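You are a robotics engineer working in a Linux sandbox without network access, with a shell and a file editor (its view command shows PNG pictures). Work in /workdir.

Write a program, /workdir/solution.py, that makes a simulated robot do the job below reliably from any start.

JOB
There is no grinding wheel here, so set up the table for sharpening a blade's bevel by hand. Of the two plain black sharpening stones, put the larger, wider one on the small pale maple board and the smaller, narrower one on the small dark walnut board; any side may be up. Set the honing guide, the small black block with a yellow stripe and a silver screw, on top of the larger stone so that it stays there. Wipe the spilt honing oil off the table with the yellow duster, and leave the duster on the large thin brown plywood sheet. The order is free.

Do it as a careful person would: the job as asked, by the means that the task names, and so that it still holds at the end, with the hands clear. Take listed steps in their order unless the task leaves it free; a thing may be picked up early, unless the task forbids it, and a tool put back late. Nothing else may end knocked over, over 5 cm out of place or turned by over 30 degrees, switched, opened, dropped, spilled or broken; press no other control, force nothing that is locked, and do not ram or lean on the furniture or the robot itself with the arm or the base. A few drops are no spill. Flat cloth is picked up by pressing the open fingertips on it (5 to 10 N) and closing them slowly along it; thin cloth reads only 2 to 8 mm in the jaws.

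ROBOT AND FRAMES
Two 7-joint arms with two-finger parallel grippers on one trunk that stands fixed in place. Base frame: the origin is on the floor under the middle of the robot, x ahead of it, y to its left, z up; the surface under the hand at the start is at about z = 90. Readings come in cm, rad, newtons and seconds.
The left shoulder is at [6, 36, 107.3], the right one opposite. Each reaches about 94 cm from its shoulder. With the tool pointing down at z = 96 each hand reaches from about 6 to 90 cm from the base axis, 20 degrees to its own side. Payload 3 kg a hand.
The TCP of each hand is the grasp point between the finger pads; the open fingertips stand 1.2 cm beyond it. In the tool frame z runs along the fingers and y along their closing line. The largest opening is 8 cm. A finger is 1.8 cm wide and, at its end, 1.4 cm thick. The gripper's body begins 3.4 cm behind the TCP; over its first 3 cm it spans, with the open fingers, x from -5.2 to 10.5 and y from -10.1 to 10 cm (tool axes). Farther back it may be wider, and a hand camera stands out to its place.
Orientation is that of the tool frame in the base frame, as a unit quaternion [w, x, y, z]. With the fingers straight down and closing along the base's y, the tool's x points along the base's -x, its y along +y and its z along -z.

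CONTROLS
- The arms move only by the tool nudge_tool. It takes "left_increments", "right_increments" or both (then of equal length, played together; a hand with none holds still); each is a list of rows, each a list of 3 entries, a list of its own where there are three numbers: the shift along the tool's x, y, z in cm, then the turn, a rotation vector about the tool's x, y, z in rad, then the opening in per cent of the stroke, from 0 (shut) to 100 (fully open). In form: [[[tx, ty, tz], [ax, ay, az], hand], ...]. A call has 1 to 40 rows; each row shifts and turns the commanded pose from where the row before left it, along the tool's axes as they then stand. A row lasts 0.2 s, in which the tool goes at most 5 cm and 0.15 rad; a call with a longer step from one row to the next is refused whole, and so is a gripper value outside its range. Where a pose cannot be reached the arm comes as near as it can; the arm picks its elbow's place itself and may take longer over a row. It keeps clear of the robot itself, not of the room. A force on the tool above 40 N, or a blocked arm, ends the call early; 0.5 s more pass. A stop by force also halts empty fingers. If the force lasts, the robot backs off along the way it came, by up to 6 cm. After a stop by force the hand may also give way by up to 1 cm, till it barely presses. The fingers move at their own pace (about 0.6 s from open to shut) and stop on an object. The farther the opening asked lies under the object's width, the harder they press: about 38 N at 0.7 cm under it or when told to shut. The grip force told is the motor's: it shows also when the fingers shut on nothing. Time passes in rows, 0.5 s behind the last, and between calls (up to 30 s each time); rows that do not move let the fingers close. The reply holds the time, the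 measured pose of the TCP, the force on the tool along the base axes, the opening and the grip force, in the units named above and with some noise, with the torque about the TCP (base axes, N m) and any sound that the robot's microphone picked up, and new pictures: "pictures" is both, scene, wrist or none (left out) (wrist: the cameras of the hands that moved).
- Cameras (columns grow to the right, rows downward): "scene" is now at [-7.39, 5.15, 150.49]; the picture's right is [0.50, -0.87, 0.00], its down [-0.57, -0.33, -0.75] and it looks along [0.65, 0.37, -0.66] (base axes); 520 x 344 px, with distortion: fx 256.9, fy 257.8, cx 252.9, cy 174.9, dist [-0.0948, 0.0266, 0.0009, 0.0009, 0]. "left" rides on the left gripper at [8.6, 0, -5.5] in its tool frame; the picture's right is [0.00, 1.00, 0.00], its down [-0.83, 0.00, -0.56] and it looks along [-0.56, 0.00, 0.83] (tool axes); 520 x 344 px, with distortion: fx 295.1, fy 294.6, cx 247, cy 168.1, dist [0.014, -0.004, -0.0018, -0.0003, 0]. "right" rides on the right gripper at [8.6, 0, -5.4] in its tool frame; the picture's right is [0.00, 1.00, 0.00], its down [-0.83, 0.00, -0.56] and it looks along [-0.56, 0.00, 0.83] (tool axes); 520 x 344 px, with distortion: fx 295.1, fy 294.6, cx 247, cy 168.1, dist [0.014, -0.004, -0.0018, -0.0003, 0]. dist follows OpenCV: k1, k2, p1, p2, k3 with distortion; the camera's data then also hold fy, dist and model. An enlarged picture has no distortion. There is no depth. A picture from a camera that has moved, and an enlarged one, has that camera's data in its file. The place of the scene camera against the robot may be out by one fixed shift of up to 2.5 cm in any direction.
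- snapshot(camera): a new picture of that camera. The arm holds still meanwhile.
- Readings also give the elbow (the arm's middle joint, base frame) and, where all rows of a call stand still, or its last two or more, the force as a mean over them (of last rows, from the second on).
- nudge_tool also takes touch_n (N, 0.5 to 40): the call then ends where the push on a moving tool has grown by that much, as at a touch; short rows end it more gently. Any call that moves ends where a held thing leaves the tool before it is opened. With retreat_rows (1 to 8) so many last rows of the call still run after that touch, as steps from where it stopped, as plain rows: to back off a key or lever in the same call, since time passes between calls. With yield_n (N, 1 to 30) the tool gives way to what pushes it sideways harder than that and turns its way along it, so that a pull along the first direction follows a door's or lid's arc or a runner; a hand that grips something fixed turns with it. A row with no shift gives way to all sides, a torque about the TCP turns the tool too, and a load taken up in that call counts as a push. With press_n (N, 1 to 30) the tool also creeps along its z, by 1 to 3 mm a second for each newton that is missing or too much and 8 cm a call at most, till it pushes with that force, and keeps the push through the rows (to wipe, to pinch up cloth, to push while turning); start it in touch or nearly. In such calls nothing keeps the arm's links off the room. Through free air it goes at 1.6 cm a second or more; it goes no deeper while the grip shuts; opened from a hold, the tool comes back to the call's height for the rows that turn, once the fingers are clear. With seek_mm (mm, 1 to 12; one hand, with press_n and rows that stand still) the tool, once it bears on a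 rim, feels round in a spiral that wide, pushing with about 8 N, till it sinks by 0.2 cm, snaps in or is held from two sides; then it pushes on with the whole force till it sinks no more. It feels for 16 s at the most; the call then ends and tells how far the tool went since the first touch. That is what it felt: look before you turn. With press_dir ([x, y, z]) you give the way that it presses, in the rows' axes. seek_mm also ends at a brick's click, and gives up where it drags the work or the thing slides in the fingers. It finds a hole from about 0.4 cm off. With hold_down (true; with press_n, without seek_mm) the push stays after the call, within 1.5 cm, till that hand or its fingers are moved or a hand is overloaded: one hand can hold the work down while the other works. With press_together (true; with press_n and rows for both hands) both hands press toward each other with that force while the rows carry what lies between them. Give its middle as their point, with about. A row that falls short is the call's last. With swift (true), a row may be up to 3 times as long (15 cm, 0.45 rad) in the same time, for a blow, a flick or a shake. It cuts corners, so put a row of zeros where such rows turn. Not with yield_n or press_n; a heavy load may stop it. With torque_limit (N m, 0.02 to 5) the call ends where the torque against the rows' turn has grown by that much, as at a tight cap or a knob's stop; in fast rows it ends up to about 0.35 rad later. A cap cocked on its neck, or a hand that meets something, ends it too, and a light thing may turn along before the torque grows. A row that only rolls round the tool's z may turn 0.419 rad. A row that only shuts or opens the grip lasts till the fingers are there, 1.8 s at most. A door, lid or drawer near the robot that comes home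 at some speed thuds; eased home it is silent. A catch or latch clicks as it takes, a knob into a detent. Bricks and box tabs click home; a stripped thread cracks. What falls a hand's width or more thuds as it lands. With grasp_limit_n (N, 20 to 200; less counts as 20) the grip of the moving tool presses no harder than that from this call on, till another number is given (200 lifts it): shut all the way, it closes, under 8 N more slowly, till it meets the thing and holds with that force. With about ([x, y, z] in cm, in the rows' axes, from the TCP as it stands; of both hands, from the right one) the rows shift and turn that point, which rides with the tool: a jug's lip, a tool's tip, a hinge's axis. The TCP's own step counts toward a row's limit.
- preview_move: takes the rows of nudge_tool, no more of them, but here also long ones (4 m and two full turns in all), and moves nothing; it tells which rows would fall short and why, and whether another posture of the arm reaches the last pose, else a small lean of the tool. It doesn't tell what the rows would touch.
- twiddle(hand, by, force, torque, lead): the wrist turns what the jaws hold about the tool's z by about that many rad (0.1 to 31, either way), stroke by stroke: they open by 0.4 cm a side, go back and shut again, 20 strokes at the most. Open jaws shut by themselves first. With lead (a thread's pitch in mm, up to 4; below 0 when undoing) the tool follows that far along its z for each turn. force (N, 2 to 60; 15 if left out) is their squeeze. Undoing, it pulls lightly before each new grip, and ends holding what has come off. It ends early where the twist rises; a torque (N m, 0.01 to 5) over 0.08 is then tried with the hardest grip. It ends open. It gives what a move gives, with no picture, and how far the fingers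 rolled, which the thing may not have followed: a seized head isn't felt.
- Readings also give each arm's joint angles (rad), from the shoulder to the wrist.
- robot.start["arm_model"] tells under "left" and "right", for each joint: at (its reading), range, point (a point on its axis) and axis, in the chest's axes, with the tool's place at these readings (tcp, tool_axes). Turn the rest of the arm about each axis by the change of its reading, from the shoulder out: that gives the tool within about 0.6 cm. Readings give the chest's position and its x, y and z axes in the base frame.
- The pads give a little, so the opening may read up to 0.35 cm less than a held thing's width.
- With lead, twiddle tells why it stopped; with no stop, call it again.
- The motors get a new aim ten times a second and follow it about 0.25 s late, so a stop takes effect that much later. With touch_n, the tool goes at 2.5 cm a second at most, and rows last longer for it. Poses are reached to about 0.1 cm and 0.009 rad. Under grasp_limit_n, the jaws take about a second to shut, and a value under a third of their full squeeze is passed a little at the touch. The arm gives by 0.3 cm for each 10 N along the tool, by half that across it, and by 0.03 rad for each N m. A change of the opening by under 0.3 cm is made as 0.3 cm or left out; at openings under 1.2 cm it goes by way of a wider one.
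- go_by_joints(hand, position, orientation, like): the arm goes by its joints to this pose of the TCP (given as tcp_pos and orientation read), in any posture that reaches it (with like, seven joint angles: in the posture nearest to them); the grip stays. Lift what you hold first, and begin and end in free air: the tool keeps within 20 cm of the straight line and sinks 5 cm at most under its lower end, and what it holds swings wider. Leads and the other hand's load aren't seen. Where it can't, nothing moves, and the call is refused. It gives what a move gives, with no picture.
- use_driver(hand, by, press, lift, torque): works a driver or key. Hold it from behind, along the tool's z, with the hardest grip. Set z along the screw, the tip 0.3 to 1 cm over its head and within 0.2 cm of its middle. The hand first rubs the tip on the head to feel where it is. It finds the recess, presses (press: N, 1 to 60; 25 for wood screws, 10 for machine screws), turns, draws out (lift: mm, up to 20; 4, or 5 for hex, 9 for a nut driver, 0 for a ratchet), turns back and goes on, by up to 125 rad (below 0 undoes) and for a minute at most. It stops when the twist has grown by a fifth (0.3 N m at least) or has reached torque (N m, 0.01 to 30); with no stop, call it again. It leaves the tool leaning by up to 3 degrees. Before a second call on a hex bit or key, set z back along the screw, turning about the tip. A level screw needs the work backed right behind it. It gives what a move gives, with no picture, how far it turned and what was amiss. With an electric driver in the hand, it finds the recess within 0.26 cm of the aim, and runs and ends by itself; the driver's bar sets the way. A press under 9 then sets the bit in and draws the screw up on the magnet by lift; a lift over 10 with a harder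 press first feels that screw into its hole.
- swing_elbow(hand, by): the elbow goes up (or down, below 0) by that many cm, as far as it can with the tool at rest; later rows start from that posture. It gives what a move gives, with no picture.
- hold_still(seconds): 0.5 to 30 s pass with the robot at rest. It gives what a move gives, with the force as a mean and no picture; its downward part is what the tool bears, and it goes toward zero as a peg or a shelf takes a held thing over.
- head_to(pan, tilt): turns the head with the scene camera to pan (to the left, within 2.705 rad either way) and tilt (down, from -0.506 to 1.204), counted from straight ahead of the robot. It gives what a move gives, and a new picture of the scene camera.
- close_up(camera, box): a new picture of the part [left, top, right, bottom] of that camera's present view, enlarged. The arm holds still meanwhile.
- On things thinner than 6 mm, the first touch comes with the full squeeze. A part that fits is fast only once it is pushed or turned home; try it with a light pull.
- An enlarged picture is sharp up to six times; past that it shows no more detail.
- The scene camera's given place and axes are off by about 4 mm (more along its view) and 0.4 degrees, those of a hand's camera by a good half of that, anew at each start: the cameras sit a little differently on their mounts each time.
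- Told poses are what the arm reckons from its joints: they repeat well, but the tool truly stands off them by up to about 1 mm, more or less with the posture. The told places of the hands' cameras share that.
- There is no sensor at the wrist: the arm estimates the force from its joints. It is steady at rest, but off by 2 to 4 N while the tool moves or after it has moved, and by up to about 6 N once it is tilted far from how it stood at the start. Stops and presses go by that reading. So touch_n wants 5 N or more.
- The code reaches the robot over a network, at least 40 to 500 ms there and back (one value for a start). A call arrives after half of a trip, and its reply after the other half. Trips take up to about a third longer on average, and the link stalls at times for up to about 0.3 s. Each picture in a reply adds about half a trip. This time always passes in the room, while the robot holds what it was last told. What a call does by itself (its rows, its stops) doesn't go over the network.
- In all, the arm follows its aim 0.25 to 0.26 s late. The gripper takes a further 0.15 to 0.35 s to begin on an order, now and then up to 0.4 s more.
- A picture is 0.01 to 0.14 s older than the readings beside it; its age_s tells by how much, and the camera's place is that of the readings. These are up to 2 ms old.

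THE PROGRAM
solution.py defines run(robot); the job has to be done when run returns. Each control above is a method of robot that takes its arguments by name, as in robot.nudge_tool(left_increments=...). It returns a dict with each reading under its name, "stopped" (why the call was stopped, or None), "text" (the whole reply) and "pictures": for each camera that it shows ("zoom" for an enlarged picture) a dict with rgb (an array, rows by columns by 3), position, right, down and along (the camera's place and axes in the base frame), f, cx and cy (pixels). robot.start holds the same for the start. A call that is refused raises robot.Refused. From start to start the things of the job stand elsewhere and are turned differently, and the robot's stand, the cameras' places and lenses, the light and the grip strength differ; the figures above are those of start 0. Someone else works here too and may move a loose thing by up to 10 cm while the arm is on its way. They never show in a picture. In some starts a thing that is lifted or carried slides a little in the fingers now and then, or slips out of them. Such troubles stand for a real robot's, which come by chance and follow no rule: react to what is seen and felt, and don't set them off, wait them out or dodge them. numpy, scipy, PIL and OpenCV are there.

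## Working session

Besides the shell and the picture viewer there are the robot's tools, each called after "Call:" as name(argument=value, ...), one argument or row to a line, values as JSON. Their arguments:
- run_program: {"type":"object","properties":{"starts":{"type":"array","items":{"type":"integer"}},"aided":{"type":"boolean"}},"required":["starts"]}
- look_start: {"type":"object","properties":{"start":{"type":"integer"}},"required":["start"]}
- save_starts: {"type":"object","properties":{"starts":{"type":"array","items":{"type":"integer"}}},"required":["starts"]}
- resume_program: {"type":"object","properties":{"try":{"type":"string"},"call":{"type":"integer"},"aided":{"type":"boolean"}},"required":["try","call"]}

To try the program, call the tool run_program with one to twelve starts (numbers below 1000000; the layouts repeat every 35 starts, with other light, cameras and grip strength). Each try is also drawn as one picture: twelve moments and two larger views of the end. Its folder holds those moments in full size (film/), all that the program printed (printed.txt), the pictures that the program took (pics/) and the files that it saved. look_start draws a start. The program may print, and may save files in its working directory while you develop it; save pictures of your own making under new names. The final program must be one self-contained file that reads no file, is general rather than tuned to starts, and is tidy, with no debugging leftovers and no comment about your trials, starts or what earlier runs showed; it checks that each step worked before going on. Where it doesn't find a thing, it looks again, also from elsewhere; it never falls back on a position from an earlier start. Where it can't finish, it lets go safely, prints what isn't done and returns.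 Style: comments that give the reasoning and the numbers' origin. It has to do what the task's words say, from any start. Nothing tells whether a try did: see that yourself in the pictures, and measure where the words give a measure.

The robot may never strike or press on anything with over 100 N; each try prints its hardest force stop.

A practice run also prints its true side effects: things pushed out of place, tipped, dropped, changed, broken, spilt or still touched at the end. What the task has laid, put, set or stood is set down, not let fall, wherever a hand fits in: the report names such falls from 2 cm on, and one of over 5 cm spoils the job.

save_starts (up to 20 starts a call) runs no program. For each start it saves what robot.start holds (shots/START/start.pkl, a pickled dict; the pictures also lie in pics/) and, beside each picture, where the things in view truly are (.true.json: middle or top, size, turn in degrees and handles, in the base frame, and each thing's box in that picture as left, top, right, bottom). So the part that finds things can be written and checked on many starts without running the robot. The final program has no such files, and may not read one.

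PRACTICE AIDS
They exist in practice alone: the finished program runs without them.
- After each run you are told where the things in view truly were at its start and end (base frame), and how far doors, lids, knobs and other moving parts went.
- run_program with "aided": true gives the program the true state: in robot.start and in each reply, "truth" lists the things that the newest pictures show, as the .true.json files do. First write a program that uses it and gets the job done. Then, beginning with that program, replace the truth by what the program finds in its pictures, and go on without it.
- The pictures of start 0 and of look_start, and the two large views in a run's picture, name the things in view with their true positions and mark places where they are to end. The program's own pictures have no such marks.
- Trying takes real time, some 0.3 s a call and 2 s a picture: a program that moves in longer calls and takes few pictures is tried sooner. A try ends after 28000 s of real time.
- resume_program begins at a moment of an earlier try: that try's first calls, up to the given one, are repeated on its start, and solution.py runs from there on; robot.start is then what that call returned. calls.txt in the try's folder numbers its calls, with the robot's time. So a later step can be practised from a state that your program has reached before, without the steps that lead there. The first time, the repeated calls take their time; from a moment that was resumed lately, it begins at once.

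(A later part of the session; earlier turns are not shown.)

```bash
cd /workdir/dev; ls; wc -l p*.py; cat p1_geom.py p2_arm.py
```

```text
b_data.sh
b_truth.sh
base.py
e1.py
e2.py
fake.py
fk.sh
hook_data.py
hook_log.py
hook_truth.py
lg.py
mont.py
p1_geom.py
p2_arm.py
p3_stub.py
p3_vision.py
p4_plan.py
p5_motion.py
p6_job.py
par.sh
summ.py
t_col.py
t_cover.py
t_cover2.py
t_cover3.py
t_g2.py
t_guide.py
t_plan.py
t_v1.py
t_v2.py
t_v3.py
t_v4.py
vt.py
  162 p1_geom.py
  138 p2_arm.py
    2 p3_stub.py
  389 p3_vision.py
  198 p4_plan.py
  117 p5_motion.py
  435 p6_job.py
 1441 total
"""Set the bench up for honing: stones onto their boards, the guide onto the larger
stone, the oil wiped up and the duster left on the plywood.

The program works in a loop: see how things stand, do the next thing that is not yet
done, and look at the result. Whatever slips, falls or is moved by someone else thus
simply becomes the next thing to do. Lengths are in cm, angles in rad, forces in N.
"""
from dataclasses import dataclass, replace
from functools import cache
from itertools import product

import cv2
import numpy as np
from scipy import ndimage
from scipy.spatial import KDTree
from scipy.spatial.transform import Rotation

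TABLE = 90.0                      # height of the bench top
UP = np.array([0.0, 0.0, 1.0])
HANDS = ("left", "right")

# Measures of the things. The guide's is its black body; the screw stands out of that.
LARGE, SMALL, GUIDE = "larger stone", "smaller stone", "honing guide"
BLOCK_SIZE = {LARGE: (4.6, 2.6, 10.8), SMALL: (3.4, 2.6, 10.5), GUIDE: (7.0, 2.6, 3.0)}
SCREW = 1.5
MAPLE, WALNUT, PLYWOOD = "maple board", "walnut board", "plywood sheet"
BOARD_SIZE = {MAPLE: (15.0, 10.0, 1.8), WALNUT: (14.0, 9.0, 1.2), PLYWOOD: (28.0, 23.0, 0.6)}
BELONGS_ON = {LARGE: MAPLE, SMALL: WALNUT, GUIDE: LARGE}
DUSTER = "duster"
CLOTH_RADIUS = 15.5               # middle to corner of the 22 cm square duster


class Trouble(Exception):
    """A step did not go as planned; the scene has to be looked at afresh."""


# ------------------------------------------------------------------ geometry

def wrap(angle, period=2 * np.pi):
    return (angle + period / 2) % period - period / 2


def heading(yaw):
    """Level unit vector(s) at that yaw."""
    return np.stack([np.cos(yaw), np.sin(yaw), np.zeros_like(yaw)], -1)


def turned(angle, axis=UP):
    """Rotation matrices for an angle, or an array of angles, about one axis."""
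    angle = np.asarray(angle, float)[..., None, None]
    cross = np.cross(np.eye(3), axis)
    return np.eye(3) + np.sin(angle) * cross + (1 - np.cos(angle)) * (cross @ cross)


def tool_axes(pose):
    """Axes (as columns) of a tool pose, or of an array of them.

    A pose is [x, y, z, yaw, tilt]. The closing line always stays level. At tilt 0 the
    fingers point down and the camera looks toward `yaw`; a positive tilt swings the
    fingers toward `yaw`, a negative one away, which brings the camera to the upper side.
    """
    pose = np.asarray(pose, float)
    return turned(pose[..., 3]) @ turned(-pose[..., 4], [0, 1, 0]) @ np.diag([-1.0, 1.0, -1.0])


def shifted(pose, by):
    pose = np.array(pose, float)
    pose[..., :3] += by
    return pose


def backed_off(pose, distance):
    """The pose drawn back along the fingers."""
    return shifted(pose, -distance * tool_axes(pose)[..., 2])


def between(poses, step, turn):
    """The way through the poses, less the first, cut into steps of at most these sizes."""
    way = []
    for a, b in zip(poses, poses[1:]):
        parts = max(np.linalg.norm(b[:3] - a[:3]) / step, np.linalg.norm(b[3:] - a[3:]) / turn)
        way += list(np.linspace(a, b, max(1, int(np.ceil(parts))) + 1)[1:])
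    return np.array(way)


CORNERS = np.array(list(product((-0.5, 0.5), repeat=3)))


@dataclass(frozen=True, eq=False)
class Box:
    """A block or board at rest: size is (along yaw, across, up), foot its underside's height."""
    name: str
    size: tuple
    xy: np.ndarray
    yaw: float
    foot: float

    @property
    def top(self):
        return self.foot + self.size[2]

    @property
    def centre(self):
        return np.append(self.xy, self.foot + self.size[2] / 2)

    @property
    def axes(self):
        return turned(self.yaw)

    @property
    def bulk(self):
        """The box with room for the guide's screw, on whichever side that may be."""
        if self.name != GUIDE:
            return self
        size = np.array(self.size)
        axis = self.size.index(BLOCK_SIZE[GUIDE][2])
        size[axis] += SCREW if axis == 2 else 2 * SCREW
        return replace(self, size=tuple(size))

    def grown(self, margin):
        bulk = self.bulk
        return replace(bulk, name="", size=tuple(np.add(bulk.size, 2 * margin)), foot=bulk.foot - margin)

    def corners(self):
        return self.centre + (CORNERS * self.size) @ self.axes.T

    def inset(self, xy):
        """How far the points lie inside the outline, seen from above (negative: outside)."""
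        local = (np.asarray(xy)[..., :2] - self.xy) @ self.axes[:2, :2]
        over = np.abs(local) - np.array(self.size[:2]) / 2
        return -(np.linalg.norm(np.maximum(over, 0), axis=-1) + np.minimum(over.max(-1), 0))

    def surface(self, pitch):
        """Points on the top and the sides."""
        ticks = [np.linspace(-0.5, 0.5, int(np.ceil(s / pitch)) + 1) for s in self.size]
        grid = np.array(list(product(*ticks)))
        shell = grid[(np.abs(grid[:, :2]).max(1) == 0.5) | (grid[:, 2] == 0.5)]
        return self.centre + (shell * self.size) @ self.axes.T


def support_height(xy, boxes):
    """Height of whatever is uppermost at these places."""
    height = np.full(np.shape(xy)[:-1], TABLE)
    for box in boxes:
        height = np.where(box.inset(xy) > 0, np.maximum(height, box.top), height)
    return height


class Patch:
    """A flat thing of no fixed shape (cloth, oil), as the centres of the cells that it covers."""

    def __init__(self, points, cell):
        self.points, self.cell = np.reshape(points, (-1, 2)), cell
        self.area = len(self.points) * cell ** 2
        self.xy = self.points.mean(0) if self.area else None

    def covers(self, xy):
        return KDTree(self.points).query(np.asarray(xy)[..., :2])[0] < self.cell

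    def distance(self, box):
        return float(-box.inset(self.points).max())


# ------------------------------------------------------------------ reach and clearance

class Arm:
    """The kinematics of one arm, for choosing postures before anything moves."""

    # The arm is at full stretch with joint 4 at 0.47; 0.85 leaves 1.3 cm of reach in hand.
    STRAIGHTEST = 0.85
    # Shelving may stand close beside a shoulder, where the hand cameras never look, so an
    # elbow that is drawn back may swing out only about as far as the shoulder's housing.
    ELBOW_OUT = 8.0

    def __init__(self, start, hand):
        model = start["arm_model"][hand]
        chest, axes = np.array(start["chest position"]), np.array(start["chest axes"])
        self.hand, self.side = hand, 1 if hand == "left" else -1
        self.at, self.limits = np.array(model["at"]), np.array(model["range"])
        self.points = chest + np.array(model["point"]) @ axes
        self.axes = np.array(model["axis"]) @ axes
        self.axes /= np.linalg.norm(self.axes, axis=1, keepdims=True)
        self.tcp = chest + np.array(model["tcp"]) @ axes
        self.tool = (np.array(model["tool_axes"]) @ axes).T
        self.shoulder = self.points[0]

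    def bearing(self, place):
        offset = np.asarray(place)[..., :2] - self.shoulder[:2]
        return np.arctan2(offset[..., 1], offset[..., 0])

    def distance(self, place):
        return np.linalg.norm(np.asarray(place)[..., :2] - self.shoulder[:2], axis=-1)

    def wound(self, poses):
        """The poses with the yaw counted the way round that the last joint can turn."""
        poses = np.array(poses, float)
        middle = self.bearing(poses) + self.side * self.limits[6].mean()
        poses[..., 3] = middle + wrap(poses[..., 3] - middle)
        return poses

    def raised(self, pose, height):
        """The pose brought up to that height; far out it comes inward too, to stay in reach."""
        rise = max(0.0, height - pose[2])
        inward = 0.45 * rise * np.clip((self.distance(pose) - 55) / 20, 0, 1)
        return shifted(pose, rise * UP - inward * heading(self.bearing(pose)))

    def forward(self, joints):
        """TCP, tool axes, and a point and the axis of each joint, for rows of joint angles."""
        turn = np.tile(np.eye(3), (len(joints), 1, 1))
        shift = np.zeros((len(joints), 3))
        points, axes = [], []
        for i, (point, axis) in enumerate(zip(self.points, self.axes)):
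            points.append(turn @ point + shift)
            axes.append(turn @ axis)
            turn = turn @ turned(joints[:, i] - self.at[i], axis)
            shift = points[-1] - turn @ point
        return turn @ self.tcp + shift, turn @ self.tool, np.stack(points, 1), np.stack(axes, 1)

    def solve(self, poses):
        """Elbow-up joint angles for the poses, and how strained each is (inf: out of reach)."""
        poses = np.atleast_2d(poses)
        want, bearing = tool_axes(poses), self.bearing(poses)
        joints = np.tile([0.0, 0.3, 0.0, 1.7, 0.0, 1.2, 0.0], (len(poses), 1))
        joints[:, 0], joints[:, 6] = -self.side * bearing, self.side * (poses[:, 3] - bearing)
        low, high = self.limits[:, 0] + 0.12, self.limits[:, 1] - 0.12
        low[3] = self.STRAIGHTEST
        free, lever = [0, 1, 3, 4, 5, 6], 30.0    # joint 3 stays 0; 30 cm weigh as much as 1 rad
        for _ in range(25):
            tcp, tool, points, axes = self.forward(joints)
            miss = np.hstack([(poses[:, :3] - tcp) / lever,
                              0.5 * np.cross(tool, want, axis=1).sum(2)])
            jacobian = np.concatenate([np.cross(axes, tcp[:, None] - points) / lever, axes], 2)[:, free]
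            normal = jacobian @ jacobian.transpose(0, 2, 1) + 2e-3 * np.eye(6)
            step = np.linalg.solve(normal, jacobian @ miss[..., None])[..., 0]
            joints[:, free] += np.clip(step, -0.5, 0.5)
            joints = np.clip(joints, low, high)
        elbow = points[:, 3] - self.shoulder
        out = np.where(elbow[:, 0] < 5, self.side * elbow[:, 1], 0)
        room = np.minimum(joints - self.limits[:, 0], self.limits[:, 1] - joints).min(1)
        strain = (4 * np.maximum(0, 1.2 - joints[:, 3]) + 6 * np.maximum(0, 0.45 - room)
                  + 0.2 * np.maximum(0, out - 3) + 0.3 * np.abs(joints[:, 4]))
        good = (np.linalg.norm(miss, axis=1) < 0.004) & (out < self.ELBOW_OUT)
        return joints, np.where(good, strain, np.inf)


def gripper_parts(opening):
    """The gripper as boxes in the tool frame (low and high corner), from its data sheet."""
    half = opening / 2
    parts = [((-5.2, -10.1, -14.0), (5.2, 10.1, -3.4)),      # body
             ((0.0, -4.0, -12.0), (11.0, 4.0, -3.4))]        # camera and its bracket
    for side in (-1, 1):
        tip, shank = sorted((side * half, side * (half + 1.5))), sorted((side * half, side * (half + 2.8)))
        parts += [((-0.9, tip[0], -1.0), (0.9, tip[1], 1.2)),
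                  ((-1.1, shank[0], -3.4), (1.1, shank[1], -0.8))]
    return np.array(parts)


def box_gap(points, middle, size):
    """Distance of the points from an axis-parallel box (negative: inside)."""
    over = np.abs(points - middle) - np.asarray(size) / 2
    return np.linalg.norm(np.maximum(over, 0), axis=-1) + np.minimum(over.max(-1), 0)


def rod_gap(points, a, b):
    """Distance of the points from each of the stretches a[i] to b[i]."""
    run, rel = (b - a)[:, None], points[None] - a[:, None]
    share = np.clip((rel * run).sum(-1) / (run * run).sum(-1), 0, 1)
    return np.linalg.norm(rel - share[..., None] * run, axis=-1)


class Obstacles:
    """Things that the arm has to keep clear of, as points on their surfaces."""

    def __init__(self, boxes):
        clouds = [box.bulk.surface(0.9 if box.name in BLOCK_SIZE else 1.8) for box in boxes]
        self.points = np.vstack(clouds + [[[0.0, 0.0, 0.0]]])

    def clearance(self, arm, poses, opening, load=None):
        """The least gap of fingers, hand, wrist, forearm and a held block, for each pose."""
        poses = np.atleast_2d(poses)
        axes = tool_axes(poses)
        local = (self.points[None] - poses[:, None, :3]) @ axes
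        gaps = [box_gap(local, (low + high) / 2, high - low) for low, high in gripper_parts(opening)]
        if load is not None:
            gaps.append(box_gap((local - load.centre) @ load.axes, 0, load.block.bulk.size))
        _, _, joint, axis = arm.forward(arm.solve(poses)[0])
        wrist, flange = joint[:, 5], poses[:, :3] - 14 * axes[..., 2]
        for a, b, radius in ((joint[:, 3], wrist, 7.0),
                             (wrist - 7 * axis[:, 5], wrist + 7 * axis[:, 5], 6.0),
                             (flange, flange - 10 * axes[..., 2], 5.5)):
            gaps.append(rod_gap(self.points, a, b) - radius)
        return np.min([gap.min(1) for gap in gaps], axis=0)


@cache
def lowest_point(tilt):
    """How far the tilted gripper reaches below the TCP."""
    corners = np.vstack([(low + high) / 2 + CORNERS * (high - low) for low, high in gripper_parts(0.0)])
    return -(corners @ tool_axes([0, 0, 0, 0, tilt]).T)[:, 2].min()
```

```bash
cd /workdir/dev; cat p3_vision.py
```

```text
# ------------------------------------------------------------------ seeing

CELL = 0.4            # of the plan of the bench; a pixel is about 0.17 cm from the survey's height
PLAN = np.stack(np.meshgrid(np.arange(-10, 130, CELL), np.arange(-120, 120, CELL), indexing="ij"), -1)
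EDGES = np.array([(a, a | bit) for a in range(8) for bit in (1, 2, 4) if not a & bit])
# Corners of the tip and of the link of one finger in the tool frame, y counted from its pad.
FINGER = [list(product((-1.3, 1.3), (-0.3, 2.1), (-2.0, 1.6))),
          list(product((-1.3, 1.3), (0.5, 2.5), (-1.5, -0.5))) + list(product((-1.5, 1.5), (1.5, 5.0), (-4.0, -3.0)))]


def ramp(value, zero, one):
    return np.clip((value - zero) / (one - zero), 0, 1)


def near(value, middle, width):
    """1 within `width` of the middle, fading to 0 at twice that."""
    return ramp(np.abs(value - middle), 2 * width, width)


def morph(mask, how, radius):
    disc = cv2.getStructuringElement(cv2.MORPH_ELLIPSE, (2 * round(radius) + 1,) * 2)
    return cv2.morphologyEx(mask.astype(np.uint8), how, disc) > 0


def widened(mask, cm):
    """A mask of the plan with a border of that width added, or taken away if it is negative."""
    if cm < 0:
        return ndimage.distance_transform_edt(mask) > -cm / CELL
    return ndimage.distance_transform_edt(~mask) <= cm / CELL if mask.any() else mask


def largest_part(mask):
    labels, count = ndimage.label(mask)
    return labels == 1 + np.bincount(labels.ravel())[1:].argmax() if count else mask


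def pixels(image, uv):
    """The image's values at a table of pixel positions; 0 outside the picture."""
    parts = np.array_split(uv.astype(np.float32), len(uv) // 30000 + 1)       # OpenCV's limit on rows
    return np.concatenate([cv2.remap(image, part, None, cv2.INTER_LINEAR) for part in parts])


class View:
    """A picture of a hand's camera, freed of distortion, with its colours taken relative to
    the bench's wood so that exposure and colour cast drop out:
    light = log of brightness, red = log of R/G, yellow = log of G/B."""

    def __init__(self, picture, hand):
        self.position = np.array(picture["position"], float)
        self.axes = np.column_stack([picture[key] for key in ("right", "down", "along")])
        self.lens = np.array([[picture["f"], 0, picture["cx"]], [0, picture["fy"], picture["cy"]], [0, 0, 1]])
        rgb = cv2.GaussianBlur(picture["rgb"].astype(np.float32), (0, 0), 0.8) + 1
        layers = cv2.undistort(np.dstack([rgb, np.ones_like(rgb[..., 0])]), self.lens, np.array(picture["dist"]))
        rgb, self.valid = np.maximum(layers[..., :3], 1), layers[..., 3] > 0.99
        for part, side in product(FINGER, (-1, 1)):
            points = (np.array(part) + (0, hand.width / 2, 0)) * (1, side, 1)
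            self.valid &= ~self.outline(hand.pose[:3] + points @ hand.axes.T)
        self.colour = np.log(np.dstack([rgb.mean(2), rgb[..., 0] / rgb[..., 1], rgb[..., 1] / rgb[..., 2]]))
        self.light = self.red = self.yellow = None

    def project(self, points):
        seen = (points - self.position) @ self.axes
        return seen[..., :2] / np.maximum(seen[..., 2:], 0.5) * self.lens.diagonal()[:2] + self.lens[:2, 2]

    def outline(self, points):
        """The pixels that a convex body with these corners covers."""
        mask = np.zeros(self.valid.shape, np.uint8)
        cv2.fillConvexPoly(mask, cv2.convexHull(np.round(self.project(points)).astype(np.int32)), 1)
        return mask > 0

    def free(self, hiding):
        """The pixels that neither the fingers nor any of these convex bodies may cover."""
        return self.valid & ~np.any([self.outline(corners) for corners in hiding], axis=0)

    def free_of_duster(self):
        return ~morph(self.likeness(DUSTER) > 0.5, cv2.MORPH_DILATE, 4)

    def sample(self, image, xy, height):
        """The image's values at a table of places."""
        return pixels(image.astype(np.float32), self.project(np.dstack([xy, np.broadcast_to(height, xy.shape[:2])])))

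    def balance(self, tint):
        """Takes the bench's brightness from the pixels of its tint, a (red, yellow) pair."""
        wood = self.valid & (np.abs(self.colour[..., 1:] - tint) < 0.04).all(2) & (self.colour[..., 0] > 4.2)
        light = np.percentile(self.colour[wood, 0], 60) if wood.sum() > 500 else 5.1
        self.light, self.red, self.yellow = np.moveaxis(self.colour - (light, *tint), 2, 0).astype(np.float32)
        return self

    def likeness(self, what):
        """From 0 to 1, whether each pixel could be of that material, in light or in shadow.

        Their (light, red, yellow): bench (0, 0, 0), its reddish plank (0, .10, .04), paper
        (.4, -.17, -.17), maple (.3, -.09, -.03), walnut (-.45, .03, -.02), plywood (-.2, .15, .18),
        oil (-.3, .01, .22), duster (-.2, .03, over .8), black (under -1.2).
        """
        light, red, yellow = self.light, self.red, self.yellow
        black = ramp(light, -0.55, -0.95)
        return {
            LARGE: lambda: black,
            SMALL: lambda: black,
            # Its stripes are narrow, its screw is grey and never far from black.
            GUIDE: lambda: np.maximum(ndimage.grey_closing(black, 7),
                                      ramp(red + yellow, -0.1, -0.2) * ndimage.grey_dilation(black, 15)),
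            "bench": lambda: ramp(light, -0.6, -0.4) * near(red, 0.04, 0.08) * near(yellow, 0.015, 0.05),
            "oil": lambda: ramp(light, -1.0, -0.7) * near(red, 0.01, 0.05) * near(yellow, 0.27, 0.11),
            DUSTER: lambda: ramp(light, -1.7, -1.3) * ramp(yellow, 0.4, 0.7) * ramp(red, 0.35, 0.25),
            MAPLE: lambda: ramp(red - 0.3 * light, 0.12, 0.02) * near(yellow, -0.02, 0.09),
            WALNUT: lambda: ramp(light, -0.1, -0.25) * ramp(light, -2.2, -1.7) * near(yellow, 0.02, 0.12),
            PLYWOOD: lambda: ramp(light, -1.1, -0.8) * near(red, 0.18, 0.08) * near(yellow, 0.22, 0.09),
        }[what]()

    def relief(self, name):
        """An image that steps up by 1 or more across that thing's outline, from outside to inside."""
        if name == MAPLE:
            return (self.light - 2 * self.red + self.yellow) / 0.25
        if name == PLYWOOD:
            return (self.red + self.yellow) / 0.15
        if name == GUIDE:
            return -ndimage.grey_opening(self.light, 7) / 0.5
        return -self.light / (0.27 if name == WALNUT else 0.5)


def bench_tint(views):
    """The commonest tint near that of pale wood, (.17, .14) give or take .06 of colour cast."""
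    colours = np.vstack([view.colour[view.valid & (view.colour[..., 0] > 4.5), 1:] for view in views])
    counts, *ticks = np.histogram2d(*colours.T, bins=80, range=[(0, 0.4)] * 2)
    tints = np.stack(np.meshgrid(*(t[:-1] + 0.0025 for t in ticks), indexing="ij"), -1)
    weight = ndimage.gaussian_filter(counts, 2.5) * np.exp(-((tints - (0.17, 0.14)) ** 2).sum(-1) / (2 * 0.06 ** 2))
    return tints.reshape(-1, 2)[weight.argmax()]


def plan_of(views, what, height=TABLE, hiding=(), places=PLAN):
    """For each place, the mean likeness to that material in the views that show it, or NaN."""
    sums = np.zeros(places.shape[:2] + (2,))
    for view in views:
        shown = view.free(hiding) & (view.light > -1.3)
        if what != DUSTER:
            shown &= view.free_of_duster()
        sums += view.sample(np.dstack([view.likeness(what) * shown, shown]), places, height)
    return np.where(sums[..., 1] > 0.9, sums[..., 0] / np.maximum(sums[..., 1], 0.9), np.nan)


@dataclass(frozen=True)
class Fit:
    """How the pictures bear a box out, in cm of its outline: edge found, wrong colour, in view."""
    box: Box
    found: float
    wrong: float
    seen: float

    @property
    def merit(self):
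        """Near 1 if all is right; a few cm of outline alone count for little."""
        return (self.found - self.wrong) / (self.seen + 6.0)

    @property
    def sure(self):
        """A good match, and more outline than one view of a block shows."""
        return self.merit > (0.45 if self.box.name == GUIDE else 0.55) and self.found > 28


class Finder:
    """Finds one block or board by matching its outline, known from its size, with the edges
    in some pictures. Edges, unlike colours, hold up in the shadow of the hand."""

    def __init__(self, views, name, others, hiding=()):
        self.views, self.name, self.layers = views, name, []
        self.supports = [box for box in others if name in BLOCK_SIZE and (box.name in BOARD_SIZE or name == GUIDE)]
        hiding = [*hiding, *(box.grown(0.25).corners() for box in others if box.name in BLOCK_SIZE)]
        for view in views:
            shown = view.free(hiding) & (name in BLOCK_SIZE or view.free_of_duster())
            self.layers.append(np.dstack([view.relief(name), view.likeness(name), shown]).astype(np.float32))

    def weigh(self, k, size, centres, axes, reach):
        """Rows of (found, wrong, seen) in view k for boxes of one size, comparing the pixels
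        `reach` cm to either side of the outline."""
        view, layers, size = self.views[k], self.layers[k], np.array(size)
        if self.name in BLOCK_SIZE:                   # rounded edges make them look a little smaller
            size = size - 0.15
        elif self.name != WALNUT:                     # the sides are shaded: only the top shows its colour
            centres, size = centres + size[2] / 2 * UP, size * (1, 1, 0)
        # An edge is on the outline if just one of its two faces is turned to the camera.
        eye = (view.position - centres)[:, None] @ axes
        box, edge = np.nonzero((eye * CORNERS[EDGES].sum(1) > size / 2).sum(2) == 1)
        ends = (centres[:, None] + (CORNERS * size) @ axes.transpose(0, 2, 1))[box[:, None], EDGES[edge]]
        scale = view.lens[0, 0] / np.maximum((ends.mean(1) - view.position) @ view.axes[:, 2], 3.0)
        uv = view.project(ends)
        run = uv[:, 1] - uv[:, 0]
        length = np.linalg.norm(run, axis=1) + 1e-6
        out = run[:, ::-1] * (1, -1) / length[:, None]
        out *= (np.sign((out * (uv[:, 0] - view.project(centres)[box])).sum(1)) * np.maximum(2.0, reach * scale))[:, None]
        points = uv[:, :1] + np.linspace(0.1, 0.9, 9)[:, None] * run[:, None]
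        inside, outside = pixels(layers, points - out[:, None]), pixels(layers, points + out[:, None])
        step = ramp(inside[..., 0] - outside[..., 0], 0.3, 1.0)
        shown = (inside[..., 2] > 0.99) & (outside[..., 2] > 0.99)
        return np.column_stack([np.bincount(box, (value * shown).mean(1) * length / scale, len(centres))
                                for value in (step * inside[..., 1], 1 - inside[..., 1], 1)])

    def weigh_all(self, size, centres, axes, reach, play=0.0):
        """The same over all views, each of which may be off sideways by `play` cm."""
        total, count = 0, len(centres)
        shifts = play * np.array(list(product((0, -1, 1, -0.5, 0.5), repeat=2)) if play else [(0, 0)])
        for k, view in enumerate(self.views):
            moved = (centres[:, None] + shifts @ view.axes[:, :2].T).reshape(-1, 3)
            weights = self.weigh(k, size, moved, np.repeat(axes, len(shifts), 0), reach).reshape(count, -1, 3)
            total = total + weights[np.arange(count), (weights[..., 0] - weights[..., 1]).argmax(1)]
        return total

    def climb(self, size, place, guesses, reaches, lever):
        """Improves each guess, a few numbers that `place` turns into centre and axes, from coarse
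        to fine; the last is an angle with that lever. Gives the guesses and their weights."""
        count, length = guesses.shape
        moves = np.array(list(product((0.0, -1.0, 1.0), repeat=length)))
        moves[:, -1] /= lever
        for reach, stride in product(reaches, (0.8, 0.5, 0.3)):
            tries = (guesses[:, None] + moves * stride * reach).reshape(-1, length)
            weights = sum(self.weigh_all(size, *place(tries), share * reach) for share in (1.0, 0.5))
            best = (weights[:, 0] - weights[:, 1]).reshape(count, -1).argmax(1)
            guesses = tries.reshape(count, -1, length)[np.arange(count), best]
        # The cameras' told places are off by about 0.3 cm, so several views disagree by as much.
        play = 0.4 if len(self.views) > 1 else 0.0
        return guesses, self.weigh_all(size, *place(guesses), 0.5 if self.name in BOARD_SIZE else 0.3, play)

    def resting(self, size):
        """How (x, y, yaw) place a box of that size on whatever is under its middle."""
        return lambda rows: (np.column_stack([rows[:, :2], support_height(rows[:, :2], self.supports) + size[2] / 2]),
                             turned(rows[:, 2]))

    def settle(self, size, guesses):
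        place, coarse = self.resting(size), 1.3 if self.name in BOARD_SIZE else 0.7
        rows, weights = self.climb(size, place, guesses, coarse * np.array([1, 0.6, 0.35]), np.hypot(*size[:2]) / 2)
        feet = place(rows)[0][:, 2] - size[2] / 2
        return [Fit(Box(self.name, size, row[:2], row[2], foot), *weight) for row, foot, weight in zip(rows, feet, weights)]

    def refit(self, box):
        return self.settle(box.size, np.array([[*box.xy, box.yaw]]))[0]

    def search(self, region, sizes=None):
        """The best fits with the middle in that region of the plan, by default lying on any side."""
        board = self.name in BOARD_SIZE
        stride = 4 if board else 2
        places = PLAN[::stride, ::stride][region[::stride, ::stride]]
        a, b, c = (BOARD_SIZE if board else BLOCK_SIZE)[self.name]
        fits = []
        for size in sizes or ([(a, b, c)] if board else [(a, b, c), (c, a, b), (b, c, a)]):
            place = self.resting(size)
            # Only places at which the box's middle could be of the right material are tried.
            height = place(np.column_stack([places, np.zeros(len(places))]))[0][:, 2:]
            votes = np.zeros((len(places), 2))
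            for view, layers in zip(self.views, self.layers):
                blurred = cv2.blur(np.dstack([layers[..., 1] * layers[..., 2], layers[..., 2]]), (41, 41) if board else (9, 9))
                votes += view.sample(blurred, places[:, None], height)[:, 0]
            share = votes[:, 0] / (votes[:, 1] + 0.1)
            seeds = places[np.argsort(-share)[:min(1500 if board else 500, np.sum(share > 0.45))]]
            if not len(seeds):
                continue
            lever = np.hypot(*size[:2]) / 2
            yaws = np.arange(0, np.pi, np.pi / np.clip(round(2.2 * lever), 8, 24))
            rows = np.column_stack([np.repeat(seeds, len(yaws), 0), np.tile(yaws, len(seeds))])
            found, wrong, seen = self.weigh_all(size, *place(rows), 1.3 if board else 0.7).T
            rows, starts = rows[np.argsort(-(found - wrong) / (seen + 12))], []
            while len(rows) and len(starts) < 10:
                starts.append(rows[0])
                apart = np.hypot(np.linalg.norm(rows[:, :2] - rows[0, :2], axis=1),
                                 lever * wrap(rows[:, 2] - rows[0, 2], np.pi))
                rows = rows[apart > 0.8 * stride]
            fits += self.settle(size, np.array(starts))
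        return sorted(fits, key=lambda fit: -fit.merit)

    def in_hand(self, grip, hand):
        """The grip as the picture shows it: the block can slide and turn between the pads."""
        def place(rows):
            pitch = turned(rows[:, 3], [0, 1, 0])
            return hand.pose[:3] + (pitch @ grip.centre + rows[:, :3]) @ hand.axes.T, hand.axes @ pitch @ grip.axes

        down = -hand.axes[2]
        guesses = np.array([(*(slid * down), pitch) for slid in (0, 0.8, 1.6) for pitch in (0, -0.15, 0.15, -0.3, 0.3)])
        rows, weights = self.climb(grip.block.size, place, guesses, (0.5, 0.3, 0.15), 6.0)
        # Of what the picture cannot tell apart, the least change is the likeliest.
        change = np.linalg.norm(rows[:, [0, 2, 3]] * (1, 1, 4), axis=1)
        best = np.argmax(weights[:, 0] - weights[:, 1] - 0.6 * change)
        pitch = turned(rows[best, 3], [0, 1, 0])
        return (replace(grip, centre=pitch @ grip.centre + rows[best, :3] * (1, 0, 1), axes=pitch @ grip.axes),
                Fit(grip.block, *weights[best]))


class Scene:
    """Where everything is, as far as the pictures have shown it."""

    def __init__(self):
        self.things = {}              # blocks and boards by name
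        self.cloth = None
        self.oil = None               # what is left of the oil
        self.spill = None             # the oil as first seen
        self.zone = None              # mask of the plan: the bench top, up to the drawing
        self.doubt = True             # is a survey needed before anything more is done?

    def others(self, name):
        return [box for box in self.things.values() if box.name != name]

    def hiding(self):
        return [box.grown(0.4).corners() for box in self.things.values() if box.name in BLOCK_SIZE]

    def read(self, views):
        """Finds everything afresh. Returns what is not sure yet, with the place of a hint or None."""
        cloth = largest_part(morph(plan_of(views, DUSTER, TABLE + 1) > 0.5, cv2.MORPH_OPEN, 2))
        self.cloth = Patch(PLAN[cloth], CELL)
        solid = morph((plan_of(views, "bench") > 0.5) | widened(cloth, 1.5), cv2.MORPH_OPEN, 2)
        self.things, fits = {}, {}

        def take(name, found):
            if found:
                fits[name], self.things[name] = found[0], found[0].box

        around = widened(largest_part(solid), 10)
        for name in BOARD_SIZE:
            take(name, Finder(views, name, []).search(around))
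        for board in self.things.values():
            solid |= board.inset(PLAN) > -0.5
        # Closing by 3 cm fills in where blocks stand, but not the dark floor in the bench's corners.
        self.zone = ndimage.binary_fill_holes(widened(widened(largest_part(solid), 3), -3))
        # The smaller outline also fits fairly well into the larger stone, so they are chosen as a pair.
        stones = [Finder(views, name, self.others(name)).search(self.zone) for name in (LARGE, SMALL)]
        pairs = [pair for pair in product(*stones) if np.linalg.norm(pair[0].box.xy - pair[1].box.xy) > 2.4]
        for fit in max(pairs, key=lambda pair: pair[0].merit + pair[1].merit, default=()):
            take(fit.box.name, [fit])
        take(GUIDE, Finder(views, GUIDE, self.others(GUIDE)).search(self.zone))
        for name, box in list(self.things.items()):
            take(name, [Finder(views, name, self.others(name)).refit(box)])
        self.read_oil(views)

        unsure = {name: fits[name].box.xy if name in fits else None for name in (*BOARD_SIZE, *BLOCK_SIZE)
                  if name not in fits or not fits[name].sure}
        if self.cloth.area < 40:
            unsure[DUSTER] = self.cloth.xy
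        if self.oil is None:
            unsure["oil"] = None if self.spill is None else self.spill.xy
        return unsure

    def read_oil(self, views):
        """Sets what is left of the oil, or None if the pictures do not show that."""
        if self.spill is None:
            olive = (plan_of(views, "oil", hiding=self.hiding()) > 0.5) & widened(self.zone, -1.5)
            olive &= support_height(PLAN, [box.grown(0.5) for box in self.things.values()]) == TABLE
            # Glare leaves white streaks in the puddle.
            puddle = largest_part(morph(morph(olive, cv2.MORPH_CLOSE, 2), cv2.MORPH_OPEN, 2))
            if puddle.sum() * CELL ** 2 > 6:
                self.spill = self.oil = Patch(PLAN[ndimage.binary_fill_holes(puddle)], CELL)
            return
        fine = 0.1
        places = self.spill.xy + np.stack(np.meshgrid(*[np.arange(-6, 6, fine)] * 2, indexing="ij"), -1)
        olive = plan_of(views, "oil", hiding=self.hiding(), places=places)
        hidden = np.isnan(olive) | (support_height(places, [box.grown(0.3) for box in self.things.values()]) > TABLE)
        # Specks under 3 mm across are the wood's grain or the camera's.
        left = morph((olive > 0.4) & ~hidden, cv2.MORPH_OPEN, 1)
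        if left.sum() * fine ** 2 > 0.25:
            self.oil = Patch(places[left], fine)
        elif np.mean(hidden[self.spill.covers(places)]) < 0.2:
            self.oil = Patch([], fine)

    def follow(self, view, name, held=None):
        """Finds that thing again in one picture, as far as 12 cm from where it was."""
        box = self.things[name]
        finder = self.finder(view, name, held)
        stay = finder.refit(box)
        found = finder.search((np.linalg.norm(PLAN - box.xy, axis=-1) < 12) & widened(self.zone, 1), [box.size])
        fit = found[0] if found and found[0].merit > stay.merit + 0.08 else stay
        if fit.merit < (0.25 if fit is stay else 0.45) or fit.wrong > 0.3 * fit.seen:
            raise Trouble(f"the {name} is not where it was")
        self.things[name] = fit.box
        return fit

    def finder(self, view, name, held):
        others = [box for box in self.others(name) if held is None or box.name != held[0]]
        return Finder([view], name, others, [] if held is None else [held[1]])

    def gone(self, view, name, held=None):
        """Does the picture clearly show that the thing is no longer in its place?"""
        fit = self.finder(view, name, held).refit(self.things[name])
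        if name in BOARD_SIZE:
            return fit.seen > 20 and fit.found < 0.35 * fit.seen
        return fit.seen > 10 and fit.wrong > 0.45 * fit.seen

    def duster_stayed(self, view):
        """Is there cloth where it should be, and no more than a fringe of it elsewhere?"""
        yellow, should = plan_of([view], DUSTER, TABLE + 1, self.hiding()), self.cloth.covers(PLAN)
        return (np.sum((yellow < 0.5) & widened(should, -1.5)) + np.sum((yellow > 0.5) & ~widened(should, 2.0))
                < 0.04 * should.sum())
```

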